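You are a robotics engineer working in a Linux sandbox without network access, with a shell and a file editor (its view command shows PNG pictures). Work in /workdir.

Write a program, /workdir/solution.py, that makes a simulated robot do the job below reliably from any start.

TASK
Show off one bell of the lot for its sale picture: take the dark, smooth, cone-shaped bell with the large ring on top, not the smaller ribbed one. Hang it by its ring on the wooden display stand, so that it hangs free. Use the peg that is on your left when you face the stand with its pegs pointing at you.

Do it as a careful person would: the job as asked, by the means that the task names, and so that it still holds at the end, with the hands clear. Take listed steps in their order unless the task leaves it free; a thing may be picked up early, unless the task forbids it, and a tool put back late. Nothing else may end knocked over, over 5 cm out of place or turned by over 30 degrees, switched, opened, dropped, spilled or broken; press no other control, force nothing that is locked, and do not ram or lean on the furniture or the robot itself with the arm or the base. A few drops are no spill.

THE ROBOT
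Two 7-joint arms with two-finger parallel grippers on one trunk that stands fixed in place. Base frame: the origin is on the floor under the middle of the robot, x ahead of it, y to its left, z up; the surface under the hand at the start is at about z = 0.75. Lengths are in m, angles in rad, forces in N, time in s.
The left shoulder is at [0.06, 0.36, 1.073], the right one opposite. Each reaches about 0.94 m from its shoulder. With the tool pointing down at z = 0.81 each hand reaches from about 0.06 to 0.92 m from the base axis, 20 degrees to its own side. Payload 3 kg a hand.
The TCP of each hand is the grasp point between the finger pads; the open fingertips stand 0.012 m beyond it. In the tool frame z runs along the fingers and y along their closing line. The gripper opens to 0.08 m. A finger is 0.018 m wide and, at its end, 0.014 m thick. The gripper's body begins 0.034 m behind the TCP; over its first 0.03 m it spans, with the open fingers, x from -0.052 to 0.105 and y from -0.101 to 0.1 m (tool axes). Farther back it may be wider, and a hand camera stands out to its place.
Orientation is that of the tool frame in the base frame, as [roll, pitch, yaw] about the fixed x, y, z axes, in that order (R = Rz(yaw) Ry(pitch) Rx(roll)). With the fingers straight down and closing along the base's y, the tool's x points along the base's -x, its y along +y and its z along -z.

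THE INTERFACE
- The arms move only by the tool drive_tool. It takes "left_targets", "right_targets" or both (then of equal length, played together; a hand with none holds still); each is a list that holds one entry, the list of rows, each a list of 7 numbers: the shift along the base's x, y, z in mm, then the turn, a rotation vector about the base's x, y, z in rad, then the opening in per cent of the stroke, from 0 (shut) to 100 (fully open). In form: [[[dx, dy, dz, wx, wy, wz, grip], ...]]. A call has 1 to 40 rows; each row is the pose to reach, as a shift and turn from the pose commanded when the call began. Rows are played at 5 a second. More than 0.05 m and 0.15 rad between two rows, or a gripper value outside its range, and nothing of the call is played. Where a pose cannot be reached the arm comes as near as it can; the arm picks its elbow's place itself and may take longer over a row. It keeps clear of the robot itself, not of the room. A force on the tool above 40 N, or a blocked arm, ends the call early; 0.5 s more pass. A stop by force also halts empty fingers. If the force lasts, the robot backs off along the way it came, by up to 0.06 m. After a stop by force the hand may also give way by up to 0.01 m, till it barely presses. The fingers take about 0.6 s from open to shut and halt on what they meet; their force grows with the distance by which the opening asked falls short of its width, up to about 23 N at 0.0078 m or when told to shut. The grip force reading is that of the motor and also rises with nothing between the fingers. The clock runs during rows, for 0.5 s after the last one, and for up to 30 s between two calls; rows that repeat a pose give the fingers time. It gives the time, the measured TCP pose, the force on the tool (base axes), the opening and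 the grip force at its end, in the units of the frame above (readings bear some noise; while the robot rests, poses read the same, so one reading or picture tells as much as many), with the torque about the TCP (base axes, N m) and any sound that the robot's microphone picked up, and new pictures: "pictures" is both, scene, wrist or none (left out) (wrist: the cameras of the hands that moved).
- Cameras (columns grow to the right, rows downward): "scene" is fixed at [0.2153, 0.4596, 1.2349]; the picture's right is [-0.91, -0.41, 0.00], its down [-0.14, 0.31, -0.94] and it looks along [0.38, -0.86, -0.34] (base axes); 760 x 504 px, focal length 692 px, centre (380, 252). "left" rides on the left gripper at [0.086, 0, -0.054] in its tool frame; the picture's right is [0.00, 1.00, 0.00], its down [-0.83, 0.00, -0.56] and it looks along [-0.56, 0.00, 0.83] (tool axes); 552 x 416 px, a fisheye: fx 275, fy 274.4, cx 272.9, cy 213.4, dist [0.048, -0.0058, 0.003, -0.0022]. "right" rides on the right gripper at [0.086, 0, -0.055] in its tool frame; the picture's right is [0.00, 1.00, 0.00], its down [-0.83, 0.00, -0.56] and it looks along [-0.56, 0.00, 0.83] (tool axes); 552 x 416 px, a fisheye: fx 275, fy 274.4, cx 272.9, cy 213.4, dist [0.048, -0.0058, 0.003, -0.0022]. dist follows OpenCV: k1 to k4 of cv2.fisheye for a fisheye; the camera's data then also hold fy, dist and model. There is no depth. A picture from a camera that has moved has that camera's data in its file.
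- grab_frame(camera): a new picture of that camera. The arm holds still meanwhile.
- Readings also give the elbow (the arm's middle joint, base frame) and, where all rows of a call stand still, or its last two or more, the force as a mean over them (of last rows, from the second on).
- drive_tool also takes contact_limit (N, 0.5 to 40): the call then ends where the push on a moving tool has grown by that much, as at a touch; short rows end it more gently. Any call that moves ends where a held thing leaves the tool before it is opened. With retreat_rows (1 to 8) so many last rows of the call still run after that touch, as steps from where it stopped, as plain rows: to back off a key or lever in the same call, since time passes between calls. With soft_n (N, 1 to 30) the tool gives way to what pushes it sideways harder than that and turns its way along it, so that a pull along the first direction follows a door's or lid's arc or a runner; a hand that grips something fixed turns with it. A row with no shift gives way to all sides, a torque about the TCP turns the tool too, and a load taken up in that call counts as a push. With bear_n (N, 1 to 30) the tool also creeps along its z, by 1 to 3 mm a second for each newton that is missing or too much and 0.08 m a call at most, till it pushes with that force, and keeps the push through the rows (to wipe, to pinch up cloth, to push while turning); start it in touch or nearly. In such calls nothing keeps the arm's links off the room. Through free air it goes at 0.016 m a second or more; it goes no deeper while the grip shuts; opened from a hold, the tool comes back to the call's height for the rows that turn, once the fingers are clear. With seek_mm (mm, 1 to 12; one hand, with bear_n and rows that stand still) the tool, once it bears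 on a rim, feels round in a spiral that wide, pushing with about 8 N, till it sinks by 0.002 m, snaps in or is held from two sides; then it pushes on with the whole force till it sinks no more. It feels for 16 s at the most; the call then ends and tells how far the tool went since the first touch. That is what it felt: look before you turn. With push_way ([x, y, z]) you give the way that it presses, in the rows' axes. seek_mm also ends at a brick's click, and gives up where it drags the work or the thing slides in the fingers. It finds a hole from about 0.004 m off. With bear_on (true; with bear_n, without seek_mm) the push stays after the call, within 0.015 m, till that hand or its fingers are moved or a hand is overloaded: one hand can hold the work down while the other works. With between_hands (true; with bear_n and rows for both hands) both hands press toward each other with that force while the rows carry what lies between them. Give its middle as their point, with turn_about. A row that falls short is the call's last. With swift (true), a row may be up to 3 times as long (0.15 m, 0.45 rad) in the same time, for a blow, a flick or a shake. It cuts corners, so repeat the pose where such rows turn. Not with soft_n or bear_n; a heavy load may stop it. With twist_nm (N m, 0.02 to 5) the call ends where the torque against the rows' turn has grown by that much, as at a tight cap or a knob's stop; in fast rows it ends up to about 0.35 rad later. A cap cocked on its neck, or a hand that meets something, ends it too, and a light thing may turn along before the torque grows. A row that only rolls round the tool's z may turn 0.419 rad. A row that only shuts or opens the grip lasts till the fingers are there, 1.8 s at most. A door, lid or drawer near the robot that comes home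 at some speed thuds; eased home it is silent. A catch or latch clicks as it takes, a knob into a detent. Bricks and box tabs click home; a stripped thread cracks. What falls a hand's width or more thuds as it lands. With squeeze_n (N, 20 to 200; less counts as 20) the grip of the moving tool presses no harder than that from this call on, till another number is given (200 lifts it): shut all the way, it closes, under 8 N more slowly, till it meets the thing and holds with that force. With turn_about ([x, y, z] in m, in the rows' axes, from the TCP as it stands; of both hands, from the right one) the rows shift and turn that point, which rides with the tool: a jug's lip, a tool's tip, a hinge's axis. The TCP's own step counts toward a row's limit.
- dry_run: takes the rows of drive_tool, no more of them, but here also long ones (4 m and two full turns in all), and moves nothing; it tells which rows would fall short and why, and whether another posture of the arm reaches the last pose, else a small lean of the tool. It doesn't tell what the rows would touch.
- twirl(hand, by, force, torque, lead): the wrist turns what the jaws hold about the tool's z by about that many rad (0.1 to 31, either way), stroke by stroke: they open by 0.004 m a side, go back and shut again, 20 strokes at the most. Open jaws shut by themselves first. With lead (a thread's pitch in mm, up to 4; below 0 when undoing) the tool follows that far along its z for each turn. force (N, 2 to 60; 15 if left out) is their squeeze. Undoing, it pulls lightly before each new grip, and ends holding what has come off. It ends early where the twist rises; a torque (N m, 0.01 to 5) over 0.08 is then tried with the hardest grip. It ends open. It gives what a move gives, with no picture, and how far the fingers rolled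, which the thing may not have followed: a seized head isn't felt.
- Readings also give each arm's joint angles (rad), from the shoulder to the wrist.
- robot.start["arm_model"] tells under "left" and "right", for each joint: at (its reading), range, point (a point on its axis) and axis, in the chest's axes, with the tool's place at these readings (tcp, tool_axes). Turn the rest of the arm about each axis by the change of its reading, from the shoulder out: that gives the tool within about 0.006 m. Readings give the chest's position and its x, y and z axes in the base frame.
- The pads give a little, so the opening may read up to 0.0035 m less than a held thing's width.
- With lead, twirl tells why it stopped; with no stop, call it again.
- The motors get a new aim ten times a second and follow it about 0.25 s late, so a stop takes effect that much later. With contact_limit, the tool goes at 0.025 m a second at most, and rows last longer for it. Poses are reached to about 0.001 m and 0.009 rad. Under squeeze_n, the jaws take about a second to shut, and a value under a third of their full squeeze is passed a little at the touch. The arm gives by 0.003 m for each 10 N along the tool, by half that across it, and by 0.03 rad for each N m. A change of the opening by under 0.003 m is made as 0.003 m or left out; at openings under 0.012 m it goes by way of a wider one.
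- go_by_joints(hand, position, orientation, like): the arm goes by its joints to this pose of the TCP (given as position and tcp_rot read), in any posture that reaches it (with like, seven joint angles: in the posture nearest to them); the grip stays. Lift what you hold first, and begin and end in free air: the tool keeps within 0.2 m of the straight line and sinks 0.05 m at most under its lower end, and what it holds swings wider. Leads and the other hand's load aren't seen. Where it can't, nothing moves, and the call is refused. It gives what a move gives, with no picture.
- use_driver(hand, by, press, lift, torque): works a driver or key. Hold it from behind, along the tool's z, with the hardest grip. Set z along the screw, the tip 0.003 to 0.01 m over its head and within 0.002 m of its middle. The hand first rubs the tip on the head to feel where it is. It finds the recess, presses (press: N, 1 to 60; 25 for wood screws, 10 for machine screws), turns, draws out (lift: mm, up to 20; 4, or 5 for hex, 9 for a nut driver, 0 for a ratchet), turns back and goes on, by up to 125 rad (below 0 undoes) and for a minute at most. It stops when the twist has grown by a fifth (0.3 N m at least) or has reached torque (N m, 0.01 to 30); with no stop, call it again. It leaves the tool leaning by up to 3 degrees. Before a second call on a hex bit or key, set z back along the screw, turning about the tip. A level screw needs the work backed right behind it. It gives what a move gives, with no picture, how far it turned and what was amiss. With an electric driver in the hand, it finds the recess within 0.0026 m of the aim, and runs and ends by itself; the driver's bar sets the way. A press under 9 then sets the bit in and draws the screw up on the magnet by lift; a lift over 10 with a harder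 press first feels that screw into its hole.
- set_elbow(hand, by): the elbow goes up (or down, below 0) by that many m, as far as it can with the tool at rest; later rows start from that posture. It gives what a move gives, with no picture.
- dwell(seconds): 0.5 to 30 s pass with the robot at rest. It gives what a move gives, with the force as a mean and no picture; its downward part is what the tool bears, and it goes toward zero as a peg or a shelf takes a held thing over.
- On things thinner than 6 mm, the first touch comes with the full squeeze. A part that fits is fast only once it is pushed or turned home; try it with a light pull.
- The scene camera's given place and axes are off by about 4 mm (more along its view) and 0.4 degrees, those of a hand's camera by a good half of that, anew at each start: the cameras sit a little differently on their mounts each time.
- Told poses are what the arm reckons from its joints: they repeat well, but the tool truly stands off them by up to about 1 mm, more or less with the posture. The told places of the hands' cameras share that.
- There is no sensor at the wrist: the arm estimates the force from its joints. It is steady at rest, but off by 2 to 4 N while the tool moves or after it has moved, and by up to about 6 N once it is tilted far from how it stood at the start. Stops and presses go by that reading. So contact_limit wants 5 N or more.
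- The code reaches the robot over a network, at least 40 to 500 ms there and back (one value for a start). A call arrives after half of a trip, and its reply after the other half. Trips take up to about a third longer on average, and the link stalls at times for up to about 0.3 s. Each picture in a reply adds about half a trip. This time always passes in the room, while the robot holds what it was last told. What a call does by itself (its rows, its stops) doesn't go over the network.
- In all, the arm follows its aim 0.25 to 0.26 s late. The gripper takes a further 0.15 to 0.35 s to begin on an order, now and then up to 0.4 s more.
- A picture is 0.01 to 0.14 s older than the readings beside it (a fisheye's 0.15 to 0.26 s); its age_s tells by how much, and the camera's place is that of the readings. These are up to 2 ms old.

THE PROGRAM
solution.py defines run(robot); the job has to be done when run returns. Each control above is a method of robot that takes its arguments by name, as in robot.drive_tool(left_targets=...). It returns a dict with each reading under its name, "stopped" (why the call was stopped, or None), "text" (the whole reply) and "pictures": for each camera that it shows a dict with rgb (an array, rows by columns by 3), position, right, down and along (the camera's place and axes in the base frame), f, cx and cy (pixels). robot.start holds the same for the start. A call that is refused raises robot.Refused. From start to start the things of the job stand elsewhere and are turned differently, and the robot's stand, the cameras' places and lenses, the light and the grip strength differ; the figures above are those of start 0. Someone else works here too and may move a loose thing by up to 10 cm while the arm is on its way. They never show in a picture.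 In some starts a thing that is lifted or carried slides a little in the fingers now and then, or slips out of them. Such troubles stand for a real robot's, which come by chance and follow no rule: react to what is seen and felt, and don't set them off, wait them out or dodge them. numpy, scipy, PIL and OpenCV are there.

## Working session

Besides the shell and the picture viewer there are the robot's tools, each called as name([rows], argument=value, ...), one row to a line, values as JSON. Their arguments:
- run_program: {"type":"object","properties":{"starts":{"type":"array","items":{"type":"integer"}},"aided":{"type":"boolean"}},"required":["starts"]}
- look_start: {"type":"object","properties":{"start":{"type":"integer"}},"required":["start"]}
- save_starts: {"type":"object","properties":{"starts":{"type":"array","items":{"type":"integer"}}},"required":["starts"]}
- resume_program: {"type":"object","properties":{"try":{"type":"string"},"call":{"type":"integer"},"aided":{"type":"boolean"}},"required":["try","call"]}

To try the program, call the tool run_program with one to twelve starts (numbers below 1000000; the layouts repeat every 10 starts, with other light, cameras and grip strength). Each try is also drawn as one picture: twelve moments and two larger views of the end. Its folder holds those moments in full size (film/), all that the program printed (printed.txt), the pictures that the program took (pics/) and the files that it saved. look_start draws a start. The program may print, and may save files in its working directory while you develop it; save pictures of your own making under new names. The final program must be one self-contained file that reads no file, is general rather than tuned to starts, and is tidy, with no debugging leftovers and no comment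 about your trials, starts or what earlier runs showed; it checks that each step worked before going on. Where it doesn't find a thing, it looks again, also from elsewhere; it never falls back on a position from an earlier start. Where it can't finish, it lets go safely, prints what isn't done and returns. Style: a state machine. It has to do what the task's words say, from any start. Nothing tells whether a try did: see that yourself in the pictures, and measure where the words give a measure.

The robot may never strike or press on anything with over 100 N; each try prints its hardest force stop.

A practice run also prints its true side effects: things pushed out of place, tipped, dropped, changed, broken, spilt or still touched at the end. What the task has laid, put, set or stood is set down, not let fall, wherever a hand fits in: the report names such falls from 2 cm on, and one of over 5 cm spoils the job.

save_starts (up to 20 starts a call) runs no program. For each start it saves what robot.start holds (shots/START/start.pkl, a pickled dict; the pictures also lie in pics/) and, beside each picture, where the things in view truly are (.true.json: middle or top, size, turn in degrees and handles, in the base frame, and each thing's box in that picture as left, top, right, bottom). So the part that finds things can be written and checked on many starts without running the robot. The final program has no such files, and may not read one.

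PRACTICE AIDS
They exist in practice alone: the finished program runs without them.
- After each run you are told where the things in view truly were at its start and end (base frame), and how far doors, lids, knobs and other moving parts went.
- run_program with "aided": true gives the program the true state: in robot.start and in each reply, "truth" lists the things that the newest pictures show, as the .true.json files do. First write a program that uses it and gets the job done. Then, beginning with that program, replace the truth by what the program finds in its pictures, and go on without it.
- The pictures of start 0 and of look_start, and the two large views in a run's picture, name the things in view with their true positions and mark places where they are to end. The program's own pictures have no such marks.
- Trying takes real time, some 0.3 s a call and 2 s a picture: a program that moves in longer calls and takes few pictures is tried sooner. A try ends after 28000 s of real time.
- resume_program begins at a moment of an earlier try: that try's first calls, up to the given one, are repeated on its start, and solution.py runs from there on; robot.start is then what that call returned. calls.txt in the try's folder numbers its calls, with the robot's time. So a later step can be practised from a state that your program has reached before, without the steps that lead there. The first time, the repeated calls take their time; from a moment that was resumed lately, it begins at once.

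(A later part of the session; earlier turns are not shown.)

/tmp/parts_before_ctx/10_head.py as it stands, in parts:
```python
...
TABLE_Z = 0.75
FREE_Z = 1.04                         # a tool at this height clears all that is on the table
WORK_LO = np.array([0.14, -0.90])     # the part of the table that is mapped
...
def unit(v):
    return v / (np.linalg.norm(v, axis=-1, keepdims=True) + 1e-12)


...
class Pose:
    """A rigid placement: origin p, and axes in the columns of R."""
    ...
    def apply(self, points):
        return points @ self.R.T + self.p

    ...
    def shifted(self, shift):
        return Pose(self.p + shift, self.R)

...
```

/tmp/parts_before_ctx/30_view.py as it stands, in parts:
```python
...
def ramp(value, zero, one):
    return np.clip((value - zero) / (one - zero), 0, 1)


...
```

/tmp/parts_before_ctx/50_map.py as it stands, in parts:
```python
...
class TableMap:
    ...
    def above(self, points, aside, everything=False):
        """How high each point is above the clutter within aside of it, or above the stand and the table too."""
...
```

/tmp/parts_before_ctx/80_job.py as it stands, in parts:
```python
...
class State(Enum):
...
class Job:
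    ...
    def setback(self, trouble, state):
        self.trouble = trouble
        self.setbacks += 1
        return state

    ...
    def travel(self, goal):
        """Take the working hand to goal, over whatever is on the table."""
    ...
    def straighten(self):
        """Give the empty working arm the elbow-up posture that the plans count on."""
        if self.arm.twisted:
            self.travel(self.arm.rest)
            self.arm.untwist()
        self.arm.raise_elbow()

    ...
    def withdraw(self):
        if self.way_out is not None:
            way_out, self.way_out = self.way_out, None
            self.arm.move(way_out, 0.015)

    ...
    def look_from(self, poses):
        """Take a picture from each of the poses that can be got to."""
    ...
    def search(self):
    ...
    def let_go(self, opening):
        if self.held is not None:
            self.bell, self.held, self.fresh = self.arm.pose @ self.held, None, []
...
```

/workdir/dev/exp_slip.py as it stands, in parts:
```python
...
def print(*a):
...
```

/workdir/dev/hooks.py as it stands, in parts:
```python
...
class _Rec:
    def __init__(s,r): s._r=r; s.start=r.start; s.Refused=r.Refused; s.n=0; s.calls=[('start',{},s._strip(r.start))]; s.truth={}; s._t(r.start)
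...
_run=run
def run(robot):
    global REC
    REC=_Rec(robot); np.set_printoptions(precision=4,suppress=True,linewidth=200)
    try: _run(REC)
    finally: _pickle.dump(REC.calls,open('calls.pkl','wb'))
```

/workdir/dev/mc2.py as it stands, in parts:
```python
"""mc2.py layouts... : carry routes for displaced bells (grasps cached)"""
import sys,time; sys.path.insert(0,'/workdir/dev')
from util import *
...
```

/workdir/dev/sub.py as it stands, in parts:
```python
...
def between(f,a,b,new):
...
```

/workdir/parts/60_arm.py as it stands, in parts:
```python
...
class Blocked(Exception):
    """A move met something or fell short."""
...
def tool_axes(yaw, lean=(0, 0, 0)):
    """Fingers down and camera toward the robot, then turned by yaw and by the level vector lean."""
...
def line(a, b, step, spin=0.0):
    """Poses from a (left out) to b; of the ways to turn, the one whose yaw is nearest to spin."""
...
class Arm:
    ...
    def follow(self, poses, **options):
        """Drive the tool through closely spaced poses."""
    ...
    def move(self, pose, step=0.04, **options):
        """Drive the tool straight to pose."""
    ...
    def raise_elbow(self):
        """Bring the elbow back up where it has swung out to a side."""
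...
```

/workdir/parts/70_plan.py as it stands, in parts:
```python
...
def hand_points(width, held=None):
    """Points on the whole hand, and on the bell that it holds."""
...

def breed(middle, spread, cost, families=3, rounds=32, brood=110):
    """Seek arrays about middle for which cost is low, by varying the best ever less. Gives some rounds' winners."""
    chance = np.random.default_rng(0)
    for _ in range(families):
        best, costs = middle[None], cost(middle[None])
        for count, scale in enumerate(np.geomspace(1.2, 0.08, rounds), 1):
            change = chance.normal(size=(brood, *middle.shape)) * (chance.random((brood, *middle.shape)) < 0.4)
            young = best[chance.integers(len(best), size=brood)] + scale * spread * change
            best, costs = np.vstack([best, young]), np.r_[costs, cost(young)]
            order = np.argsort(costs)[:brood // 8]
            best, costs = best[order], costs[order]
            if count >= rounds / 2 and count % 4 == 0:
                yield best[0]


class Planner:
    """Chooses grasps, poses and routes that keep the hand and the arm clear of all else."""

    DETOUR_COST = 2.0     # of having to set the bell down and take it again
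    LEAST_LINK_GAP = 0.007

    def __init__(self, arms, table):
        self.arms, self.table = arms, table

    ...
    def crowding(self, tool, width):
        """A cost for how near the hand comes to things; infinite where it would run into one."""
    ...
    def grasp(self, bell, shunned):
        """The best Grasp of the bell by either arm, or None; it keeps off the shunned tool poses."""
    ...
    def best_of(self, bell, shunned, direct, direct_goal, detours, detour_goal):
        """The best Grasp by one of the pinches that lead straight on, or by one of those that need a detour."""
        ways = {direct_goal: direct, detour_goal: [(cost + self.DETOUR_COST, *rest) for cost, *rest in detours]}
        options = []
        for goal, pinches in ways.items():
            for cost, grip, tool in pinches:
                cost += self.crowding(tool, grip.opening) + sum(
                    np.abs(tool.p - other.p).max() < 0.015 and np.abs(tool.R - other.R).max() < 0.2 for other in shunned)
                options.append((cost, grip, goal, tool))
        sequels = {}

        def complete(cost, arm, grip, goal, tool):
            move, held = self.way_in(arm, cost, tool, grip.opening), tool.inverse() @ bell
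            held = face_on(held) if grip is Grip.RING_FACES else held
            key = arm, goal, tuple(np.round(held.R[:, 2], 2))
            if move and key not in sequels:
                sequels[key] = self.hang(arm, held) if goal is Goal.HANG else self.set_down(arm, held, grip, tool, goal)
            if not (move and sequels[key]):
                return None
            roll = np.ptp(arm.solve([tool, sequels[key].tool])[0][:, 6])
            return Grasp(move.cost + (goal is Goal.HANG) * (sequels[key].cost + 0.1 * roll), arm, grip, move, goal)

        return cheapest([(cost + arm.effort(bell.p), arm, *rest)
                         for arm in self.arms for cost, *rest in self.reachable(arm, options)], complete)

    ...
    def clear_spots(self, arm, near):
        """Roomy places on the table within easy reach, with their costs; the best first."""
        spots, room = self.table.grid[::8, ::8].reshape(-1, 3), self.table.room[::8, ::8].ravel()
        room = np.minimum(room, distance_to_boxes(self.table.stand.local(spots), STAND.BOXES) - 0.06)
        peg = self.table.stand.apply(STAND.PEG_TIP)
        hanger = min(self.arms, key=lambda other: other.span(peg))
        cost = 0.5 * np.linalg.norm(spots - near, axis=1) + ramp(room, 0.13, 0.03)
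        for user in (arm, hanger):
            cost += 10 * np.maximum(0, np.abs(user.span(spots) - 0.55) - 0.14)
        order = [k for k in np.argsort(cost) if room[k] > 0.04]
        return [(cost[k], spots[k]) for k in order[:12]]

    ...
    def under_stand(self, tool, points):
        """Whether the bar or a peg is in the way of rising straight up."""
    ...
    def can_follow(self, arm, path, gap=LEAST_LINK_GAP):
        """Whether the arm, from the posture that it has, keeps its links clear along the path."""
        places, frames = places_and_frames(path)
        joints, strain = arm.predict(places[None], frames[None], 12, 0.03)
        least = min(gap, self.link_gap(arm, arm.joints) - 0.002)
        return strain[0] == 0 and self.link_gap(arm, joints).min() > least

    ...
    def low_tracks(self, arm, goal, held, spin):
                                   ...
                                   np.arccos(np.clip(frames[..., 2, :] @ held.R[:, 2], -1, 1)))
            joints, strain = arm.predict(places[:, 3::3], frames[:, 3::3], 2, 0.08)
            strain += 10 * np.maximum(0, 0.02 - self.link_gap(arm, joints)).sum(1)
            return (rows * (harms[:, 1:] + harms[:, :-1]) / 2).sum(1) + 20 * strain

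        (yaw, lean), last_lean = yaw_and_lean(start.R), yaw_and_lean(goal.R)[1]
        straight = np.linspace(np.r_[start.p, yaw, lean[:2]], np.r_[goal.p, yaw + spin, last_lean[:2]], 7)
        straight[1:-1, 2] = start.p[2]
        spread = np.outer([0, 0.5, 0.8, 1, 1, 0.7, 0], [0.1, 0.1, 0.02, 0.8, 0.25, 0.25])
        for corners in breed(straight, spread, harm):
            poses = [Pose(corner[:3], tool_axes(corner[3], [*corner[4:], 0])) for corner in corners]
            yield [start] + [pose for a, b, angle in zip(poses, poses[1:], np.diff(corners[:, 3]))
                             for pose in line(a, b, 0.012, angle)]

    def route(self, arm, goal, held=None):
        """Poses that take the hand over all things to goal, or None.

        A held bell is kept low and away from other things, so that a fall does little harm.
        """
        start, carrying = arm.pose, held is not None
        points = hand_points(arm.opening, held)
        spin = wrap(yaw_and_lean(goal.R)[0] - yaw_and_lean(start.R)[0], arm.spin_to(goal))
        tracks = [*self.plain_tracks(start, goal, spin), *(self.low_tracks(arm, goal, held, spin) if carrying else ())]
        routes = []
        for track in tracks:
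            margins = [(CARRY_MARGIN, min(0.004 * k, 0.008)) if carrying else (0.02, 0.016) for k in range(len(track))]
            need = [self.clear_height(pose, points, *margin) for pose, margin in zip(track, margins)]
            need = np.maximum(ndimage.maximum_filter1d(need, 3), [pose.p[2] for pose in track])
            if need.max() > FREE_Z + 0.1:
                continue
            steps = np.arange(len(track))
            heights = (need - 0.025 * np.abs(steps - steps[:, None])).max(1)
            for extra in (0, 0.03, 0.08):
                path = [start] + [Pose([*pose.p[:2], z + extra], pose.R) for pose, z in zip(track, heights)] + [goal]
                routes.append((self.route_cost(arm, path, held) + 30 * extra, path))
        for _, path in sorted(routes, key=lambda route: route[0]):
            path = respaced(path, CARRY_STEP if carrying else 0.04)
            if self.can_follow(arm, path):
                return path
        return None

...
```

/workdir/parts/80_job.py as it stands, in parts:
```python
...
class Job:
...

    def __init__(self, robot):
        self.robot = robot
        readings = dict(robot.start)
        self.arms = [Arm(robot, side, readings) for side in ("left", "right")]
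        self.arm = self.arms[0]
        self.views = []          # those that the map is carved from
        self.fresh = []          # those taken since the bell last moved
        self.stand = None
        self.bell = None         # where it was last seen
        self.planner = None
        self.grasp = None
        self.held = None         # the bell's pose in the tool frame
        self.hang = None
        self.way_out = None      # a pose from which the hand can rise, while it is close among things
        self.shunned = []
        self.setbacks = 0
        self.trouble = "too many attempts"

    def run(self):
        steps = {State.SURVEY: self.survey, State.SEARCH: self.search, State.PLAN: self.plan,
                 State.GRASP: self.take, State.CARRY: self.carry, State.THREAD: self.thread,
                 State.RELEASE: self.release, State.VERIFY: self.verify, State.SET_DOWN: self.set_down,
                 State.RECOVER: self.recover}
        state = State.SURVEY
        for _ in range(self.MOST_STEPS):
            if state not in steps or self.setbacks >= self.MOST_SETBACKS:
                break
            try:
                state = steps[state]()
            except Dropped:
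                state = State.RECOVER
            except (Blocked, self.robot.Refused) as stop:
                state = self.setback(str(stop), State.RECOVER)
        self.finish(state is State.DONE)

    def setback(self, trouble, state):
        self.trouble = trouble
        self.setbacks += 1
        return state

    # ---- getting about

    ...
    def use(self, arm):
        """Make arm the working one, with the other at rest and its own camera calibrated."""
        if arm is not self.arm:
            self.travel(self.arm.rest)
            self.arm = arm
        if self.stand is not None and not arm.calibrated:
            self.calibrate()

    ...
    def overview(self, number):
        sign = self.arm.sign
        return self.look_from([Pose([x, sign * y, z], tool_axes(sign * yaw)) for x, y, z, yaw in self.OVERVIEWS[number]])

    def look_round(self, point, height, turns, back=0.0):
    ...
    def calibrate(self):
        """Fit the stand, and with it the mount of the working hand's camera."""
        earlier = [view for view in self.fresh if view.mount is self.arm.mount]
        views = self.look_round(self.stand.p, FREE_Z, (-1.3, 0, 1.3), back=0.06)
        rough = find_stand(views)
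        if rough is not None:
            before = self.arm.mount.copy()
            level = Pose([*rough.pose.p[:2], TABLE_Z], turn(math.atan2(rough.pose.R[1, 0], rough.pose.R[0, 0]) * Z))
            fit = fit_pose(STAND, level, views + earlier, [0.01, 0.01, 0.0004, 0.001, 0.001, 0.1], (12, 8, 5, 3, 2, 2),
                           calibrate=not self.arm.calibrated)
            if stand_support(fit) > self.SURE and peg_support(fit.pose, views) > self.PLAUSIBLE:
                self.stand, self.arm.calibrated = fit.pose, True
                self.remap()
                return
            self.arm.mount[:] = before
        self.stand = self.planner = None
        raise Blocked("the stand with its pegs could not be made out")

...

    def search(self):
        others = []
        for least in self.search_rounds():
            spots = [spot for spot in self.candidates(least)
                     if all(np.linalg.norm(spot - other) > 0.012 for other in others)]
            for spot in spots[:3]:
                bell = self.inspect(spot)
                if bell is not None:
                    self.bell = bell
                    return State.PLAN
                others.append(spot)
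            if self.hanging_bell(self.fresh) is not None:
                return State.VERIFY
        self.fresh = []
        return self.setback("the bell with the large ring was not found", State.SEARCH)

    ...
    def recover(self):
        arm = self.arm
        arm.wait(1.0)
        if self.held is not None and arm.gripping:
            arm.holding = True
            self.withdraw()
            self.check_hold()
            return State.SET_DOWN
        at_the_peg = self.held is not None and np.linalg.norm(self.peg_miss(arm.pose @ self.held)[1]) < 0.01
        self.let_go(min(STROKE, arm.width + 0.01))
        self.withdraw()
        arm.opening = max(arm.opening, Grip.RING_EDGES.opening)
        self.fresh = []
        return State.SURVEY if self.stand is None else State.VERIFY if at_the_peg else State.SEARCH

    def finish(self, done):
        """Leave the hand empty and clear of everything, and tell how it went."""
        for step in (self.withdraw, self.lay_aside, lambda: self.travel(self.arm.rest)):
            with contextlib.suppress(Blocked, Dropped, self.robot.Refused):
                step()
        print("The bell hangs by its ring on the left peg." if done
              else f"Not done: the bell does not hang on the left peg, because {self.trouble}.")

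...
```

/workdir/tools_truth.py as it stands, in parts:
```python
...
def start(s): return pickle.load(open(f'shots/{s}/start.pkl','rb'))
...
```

```bash
cd /workdir; python - <<'E'
import sys; sys.path.insert(0,'/workdir/dev'); from sub import *
between('70','def breed(','class Planner','''def breed(middle, spread, cost, rounds=36, brood=110):
    """Seek arrays about middle for which cost is low, by varying the best ever less. Gives the best of some rounds."""
    chance = np.random.default_rng(0)
    best, costs, winners = middle[None], cost(middle[None]), []
    for scale in np.geomspace(1.0, 0.08, rounds):
        change = chance.normal(size=(brood, *middle.shape)) * (chance.random((brood, *middle.shape)) < 0.4)
        young = best[chance.integers(len(best), size=brood)] + scale * spread * change
        best, costs = np.vstack([best, young]), np.r_[costs, cost(young)]
        order = np.argsort(costs)[:brood // 8]
        best, costs = best[order], costs[order]
        winners.append(best[0])
    return winners[:rounds // 3:-4]


''')
between('70','        spread = np.outer([0, 0.5, 0.8','    def route(self','''        freedom = [0, 0.5, 0.8, 1, 1, 0.7, 0]
        spread = np.outer(freedom, [0.1, 0.1, 0.02, 0.8, 0.25, 0.25])
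        bend = np.outer(freedom, np.r_[0.2 * unit(np.cross(goal.p - start.p, Z)), 0, 0, 0])
        for side in (0, 1, -1):
            for corners in breed(straight + side * bend, spread, harm):
                poses = [Pose(corner[:3], tool_axes(corner[3], [*corner[4:], 0])) for corner in corners]
                yield [start] + [pose for a, b, angle in zip(poses, poses[1:], np.diff(corners[:, 3]))
                                 for pose in line(a, b, 0.012, angle)]

''')
sub('70','frames[None], 12, 0.03)','frames[None], 12, 0.01)')
sub('70','''        for user in (arm, hanger):
''','''        ways = np.linspace(near, spots, 24)[4:] * [1, 1, 0] + TABLE_Z * Z
        cost += 0.5 * ramp(-self.table.above(ways, 0.08, everything=True).min(0), 0.05, 0.15)
        for user in (arm, hanger):
''')
sub('70','"""Roomy places on the table within easy reach, with their costs; the best first."""','"""Roomy places in easy reach with nothing tall on the way to them, with their costs; the best first."""')
E
(OMP_NUM_THREADS=1 N=10 python dev/mc2.py 1 3 > /tmp/o1.txt 2>&1 & OMP_NUM_THREADS=1 N=10 python dev/mc2.py 4 7 > /tmp/o2.txt 2>&1; wait); cat /tmp/o1.txt /tmp/o2.txt | awk '{print $1,$8,$10,$11}' | paste - - - - - ; cat /tmp/o1.txt /tmp/o2.txt | grep -E '^(3.5|3.7|4.4|mean) '
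```

```text
1.1 17.6 30 (10s)	1.2 14.9 43 (15s)	1.3 6.4 22 (10s)	1.4 8.2 26 (9s)	1.5 6.8 21 (10s)
1.6 17.6 43 (10s)	1.7 11.1 25 (10s)	1.8   	1.9 2.7 17 (11s)	1.10 18.8 53 (11s)
3.1 4.0 20 (10s)	3.2 9.3 30 (10s)	3.3 9.5 30 (10s)	3.4 6.4 21 (10s)	3.5 9.9 35 (10s)
3.6 6.6 25 (10s)	3.7 13.8 38 (10s)	3.8 7.0 21 (10s)	3.9 12.7 51 (10s)	3.10 6.1 24 (10s)
mean   	4.1 14.0 36 (10s)	4.2 4.0 21 (14s)	4.3   	4.4 24.6 65 (11s)
4.5   	4.6 15.2 52 (10s)	4.7 10.6 49 (11s)	4.8 5.7 25 (10s)	4.9 15.2 53 (11s)
4.10 8.9 29 (12s)	7.1 11.0 18 (10s)	7.2 3.3 14 (10s)	7.3 10.0 14 (10s)	7.4 10.2 7 (10s)
7.5 9.6 12 (10s)	7.6 9.8 6 (11s)	7.7 14.5 41 (10s)	7.8 3.8 15 (10s)	7.9 4.0 15 (10s)
7.10 8.0 20 (10s)	mean   			
3.5 span 0.870 S j6 1.0>-0.2 harm 9.9 rows 35 (10s) 8 8 9 20 25 8 8 8 8 8 8 8 8 8 8 8 8 16
3.7 span 0.776 H j6 -0.1>1.8 harm 13.8 rows 38 (10s) 9 8 22 19 8 8 8 8 8 8 8 8 19 55 99 125 144 168 174
mean harm 9.97
4.4 span 0.904 S j6 -3.2>0.3 harm 24.6 rows 65 (11s) 24 47 21 23 8 8 9 9 9 9 9 9 9 9 9 9 9 9 9 8 8 8 8 8 8 8 8 9 9 8 8 8 16
mean harm 10.13
```

```bash
cd /workdir; diff -r /tmp/parts_before_ctx parts | head -120; ls runs | tail -3
```

```text
diff -r /tmp/parts_before_ctx/60_arm.py parts/60_arm.py
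150a151
>         most = np.maximum(self.SHOULDER_RANGE, np.abs(joints[:, :3]))
159c160
<             joints[:, :3] = np.clip(joints[:, :3], -self.SHOULDER_RANGE, self.SHOULDER_RANGE)
---
>             joints[:, :3] = np.clip(joints[:, :3], -most, most)
165c166
<     def predict(self, places, frames, rounds):
---
>     def predict(self, places, frames, rounds, reserve):
170c171
<             strain = strain + 30 * np.maximum(0, miss - 0.002) + self.overrun(joints, 0.03)
---
>             strain = strain + 30 * np.maximum(0, miss - 0.002) + self.overrun(joints, reserve)
diff -r /tmp/parts_before_ctx/70_plan.py parts/70_plan.py
147c147
< def breed(middle, spread, cost, rounds=40, brood=120):
---
> def breed(middle, spread, cost, rounds=36, brood=110):
151c151
<     for scale in np.geomspace(1.2, 0.08, rounds):
---
>     for scale in np.geomspace(1.0, 0.08, rounds):
158c158
<     return winners[::-4]
---
>     return winners[:rounds // 3:-4]
310c310
<         """Roomy places on the table within easy reach, with their costs; the best first."""
---
>         """Roomy places in easy reach with nothing tall on the way to them, with their costs; the best first."""
315a316,317
>         ways = np.linspace(near, spots, 24)[4:] * [1, 1, 0] + TABLE_Z * Z
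>         cost += 0.5 * ramp(-self.table.above(ways, 0.08, everything=True).min(0), 0.05, 0.15)
363c365
<         joints, strain = arm.predict(places[None], frames[None], 12)
---
>         joints, strain = arm.predict(places[None], frames[None], 12, 0.01)
408c410
<             joints, strain = arm.predict(places[:, 3::3], frames[:, 3::3], 2)
---
>             joints, strain = arm.predict(places[:, 3::3], frames[:, 3::3], 2, 0.08)
415,419c417,424
<         spread = np.outer([0, 0.5, 0.8, 1, 1, 0.7, 0], [0.1, 0.1, 0.02, 0.8, 0.25, 0.25])
<         for corners in breed(straight, spread, harm):
<             poses = [Pose(corner[:3], tool_axes(corner[3], [*corner[4:], 0])) for corner in corners]
<             yield [start] + [pose for a, b, angle in zip(poses, poses[1:], np.diff(corners[:, 3]))
<                              for pose in line(a, b, 0.012, angle)]
---
>         freedom = [0, 0.5, 0.8, 1, 1, 0.7, 0]
>         spread = np.outer(freedom, [0.1, 0.1, 0.02, 0.8, 0.25, 0.25])
>         bend = np.outer(freedom, np.r_[0.2 * unit(np.cross(goal.p - start.p, Z)), 0, 0, 0])
>         for side in (0, 1, -1):
>             for corners in breed(straight + side * bend, spread, harm):
>                 poses = [Pose(corner[:3], tool_axes(corner[3], [*corner[4:], 0])) for corner in corners]
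>                 yield [start] + [pose for a, b, angle in zip(poses, poses[1:], np.diff(corners[:, 3]))
>                                  for pose in line(a, b, 0.012, angle)]
025_start39
025_start41
025_start43
```

```bash
cd /workdir; python - <<'E'
import sys; sys.path.insert(0,'/workdir/dev'); from sub import *
between('80','    def travel(self, goal):','    def straighten(self):','''    def travel(self, goal):
        """Take the working hand to goal, over whatever is on the table."""
        arm, path = self.arm, None
        if self.planner is not None:
            if self.planner.under_stand(arm.pose, hand_points(arm.opening, self.held)):
                self.withdraw()
            path = self.planner.route(arm, goal, self.held)
            if path is None:
                arm.raise_elbow()
                path = self.planner.route(arm, goal, self.held)
        if path is not None:
            self.way_out = None
            arm.follow(path)
        elif self.held is None and goal.p[2] >= FREE_Z:    # up there, no map is needed
            if arm.pose.p[2] < FREE_Z - 0.01:
                arm.move(Pose([*arm.pose.p[:2], FREE_Z], arm.pose.R))
            arm.move(goal)
        else:
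            raise Blocked("there is no clear way for the arm")

''')
E
grep -n "way_out" parts/80_job.py
```

```text
43:        self.way_out = None      # a pose from which the hand can rise, while it is close among things
83:            self.way_out = None
108:        if self.way_out is not None:
109:            way_out, self.way_out = self.way_out, None
110:            self.arm.move(way_out, 0.015)
311:        self.way_out = move.entry
352:        self.way_out = move.entry
397:        self.way_out = arm.pose
405:        self.way_out = arm.pose.shifted(0.055 * Z)
410:        self.way_out = self.arm.pose.shifted(0.055 * Z)
```

```bash
cd /workdir; ./build.sh; awk 'length>120{print FILENAME":"FNR": "length": "$0}' parts/*.py; python -m pyflakes solution.py 2>&1 | head; python - <<'E'
import re,ast,collections
s=open('/workdir/solution.py').read(); t=ast.parse(s)
names=set()
for n in ast.walk(t):
    if isinstance(n,(ast.FunctionDef,ast.ClassDef)): names.add(n.name)
    elif isinstance(n,ast.Name) and isinstance(n.ctx,ast.Store): names.add(n.id)
    elif isinstance(n,ast.Attribute) and isinstance(n.ctx,ast.Store): names.add(n.attr)
    elif isinstance(n,ast.arg): names.add(n.arg)
loads=collections.Counter()
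for n in ast.walk(t):
    if isinstance(n,ast.Name) and isinstance(n.ctx,ast.Load): loads[n.id]+=1
    elif isinstance(n,ast.Attribute) and isinstance(n.ctx,ast.Load): loads[n.attr]+=1
print([n for n in names if not loads[n]])
E
cat build.sh; wc -l solution.py
```

```text
1860 solution.py
parts/50_map.py:83: 122:         rows, columns = (np.clip((points[..., k] - float(WORK_LO[k])) / self.CELL, 0, image.shape[k] - 1).astype(np.int32)
parts/70_plan.py:249: 121:                     np.abs(tool.p - other.p).max() < 0.015 and np.abs(tool.R - other.R).max() < 0.2 for other in shunned)
parts/80_job.py:27: 122:     OVERVIEWS = ([(0.36, 0.42, 1.12, 0.1), (0.36, 0.08, 1.12, -0.2), (0.64, -0.02, 1.06, -0.2), (0.70, 0.34, 1.06, -0.3)],
parts/80_job.py:28: 121:                  [(0.62, 0.45, 1.06, -1.4), (0.74, 0.12, 1.06, 1.2), (0.50, 0.00, 1.08, -1.3), (0.42, 0.25, 1.08, -2.6)])
parts/80_job.py:134: 121:         return self.look_from([Pose([x, sign * y, z], tool_axes(sign * yaw)) for x, y, z, yaw in self.OVERVIEWS[number]])
python3.13: No module named pyflakes
['POST', 'GIVE_UP', '_', '__matmul__']
#!/bin/sh
# build.sh [extra dev files...]: parts (+ extras) -> solution.py
cd /workdir && cat parts/*.py "$@" > solution.py && python -m py_compile solution.py && rm -rf __pycache__ && wc -l solution.py
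1860 solution.py
```

```bash
cd /workdir; python - <<'E'
import sys; sys.path.insert(0,'/workdir/dev'); from sub import *
sub('50','''        rows, columns = (np.clip((points[..., k] - float(WORK_LO[k])) / self.CELL, 0, image.shape[k] - 1).astype(np.int32)
                         for k in (0, 1))
''','''        """The values of a per-cell image under the points."""
        rows, columns = (np.int32(np.clip((points[..., k] - float(WORK_LO[k])) / self.CELL, 0, image.shape[k] - 1))
                         for k in (0, 1))
''')
sub('70','''                cost += self.crowding(tool, grip.opening) + sum(
                    np.abs(tool.p - other.p).max() < 0.015 and np.abs(tool.R - other.R).max() < 0.2 for other in shunned)
                options.append((cost, grip, goal, tool))
''','''                failures = sum(np.abs(tool.p - other.p).max() < 0.015 and np.abs(tool.R - other.R).max() < 0.2
                               for other in shunned)
                options.append((cost + failures + self.crowding(tool, grip.opening), grip, goal, tool))
''')
between('80','    OVERVIEWS = (','    def __init__(self, robot)','''    OVERVIEWS = (
        [(0.36, 0.42, 1.12, 0.1), (0.36, 0.08, 1.12, -0.2), (0.64, -0.02, 1.06, -0.2), (0.70, 0.34, 1.06, -0.3)],
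        [(0.62, 0.45, 1.06, -1.4), (0.74, 0.12, 1.06, 1.2), (0.50, 0.00, 1.08, -1.3), (0.42, 0.25, 1.08, -2.6)])

''')
sub('80','''        sign = self.arm.sign
        return self.look_from([Pose([x, sign * y, z], tool_axes(sign * yaw)) for x, y, z, yaw in self.OVERVIEWS[number]])
''','''        sign = self.arm.sign
        self.look_from([Pose([x, sign * y, z], tool_axes(sign * yaw)) for x, y, z, yaw in self.OVERVIEWS[number]])
''')
sub('80','''            if state not in steps or self.setbacks >= self.MOST_SETBACKS:
                break
''','''            if state in (State.DONE, State.GIVE_UP):
                break
''')
sub('80','''    def setback(self, trouble, state):
        self.trouble = trouble
        self.setbacks += 1
        return state
''','''    def setback(self, trouble, state):
        """Note what went wrong, and go on with state unless too much has."""
        self.trouble = trouble
        self.setbacks += 1
        return state if self.setbacks < self.MOST_SETBACKS else State.GIVE_UP
''')
sub('80','''        self.stand = None
        self.bell = None         # where it was last seen
''','''        self.stand = None        # where these two were last seen
        self.bell = None
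        self.stand_found = False
''')
sub('80','if self.stand is not None and not arm.calibrated:','if self.stand_found and not arm.calibrated:')
sub('80','''                self.stand, self.arm.calibrated = fit.pose, True
''','''                self.stand, self.stand_found, self.arm.calibrated = fit.pose, True, True
''')
sub('80','''        self.stand = self.planner = None
        raise Blocked''','''        self.stand_found = False
        raise Blocked''')
sub('80','''        self.arm = self.arms[0]
        self.fresh = []
        for number''','''        self.arm, self.planner, self.fresh = self.arms[0], None, []
        for number''')
sub('80','''    def search(self):
        others = []
''','''    def search(self):
        if not self.stand_found:
            return State.SURVEY
        others = []
''')
sub('80','''        return State.SURVEY if self.stand is None else State.VERIFY if at_the_peg else State.SEARCH
''','''        return State.VERIFY if at_the_peg else State.SEARCH
''')
between('80','    def finish(self, done):','def run(robot):','''    def lower_and_let_go(self):
        """Leave the held bell on whatever is under it."""
        start = self.arm.pose
        points = start.apply(hand_points(self.arm.opening, self.held))
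        gap = self.planner.table.above(points, 0, everything=True).min()
        with contextlib.suppress(Blocked):
            self.arm.move(start.shifted(-max(0, gap) * Z), 0.01, contact_limit=7)
        self.let_go(self.grasp.grip.opening)
        self.arm.move(start, 0.015)

    def finish(self, done):
        """Leave the hand empty and clear of everything, and tell how it went."""
        mishaps = Blocked, Dropped, self.robot.Refused
        with contextlib.suppress(*mishaps):
            self.withdraw()
        for put_away in (self.set_down, self.lower_and_let_go):
            if self.held is not None:
                with contextlib.suppress(*mishaps):
                    put_away()
        with contextlib.suppress(*mishaps):
            self.travel(self.arm.rest)
        print("The bell hangs by its ring on the left peg." if done
              else f"Not done: the bell does not hang on the left peg, because {self.trouble}.")


''')
sub('80','self.trouble = "too many attempts"','self.trouble = "the attempts ran out"')
E
./build.sh dev/hooks.py dev/trace.py; awk 'length>120{print FILENAME":"FNR": "length}' parts/*.py; python - <<'E'
import numpy as np
a=np.random.rand(3,4).astype(np.float32); print(np.int32(a*5).dtype,np.int32(np.float64(2.7)))
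E
```

```text
1954 solution.py
int32 2
```

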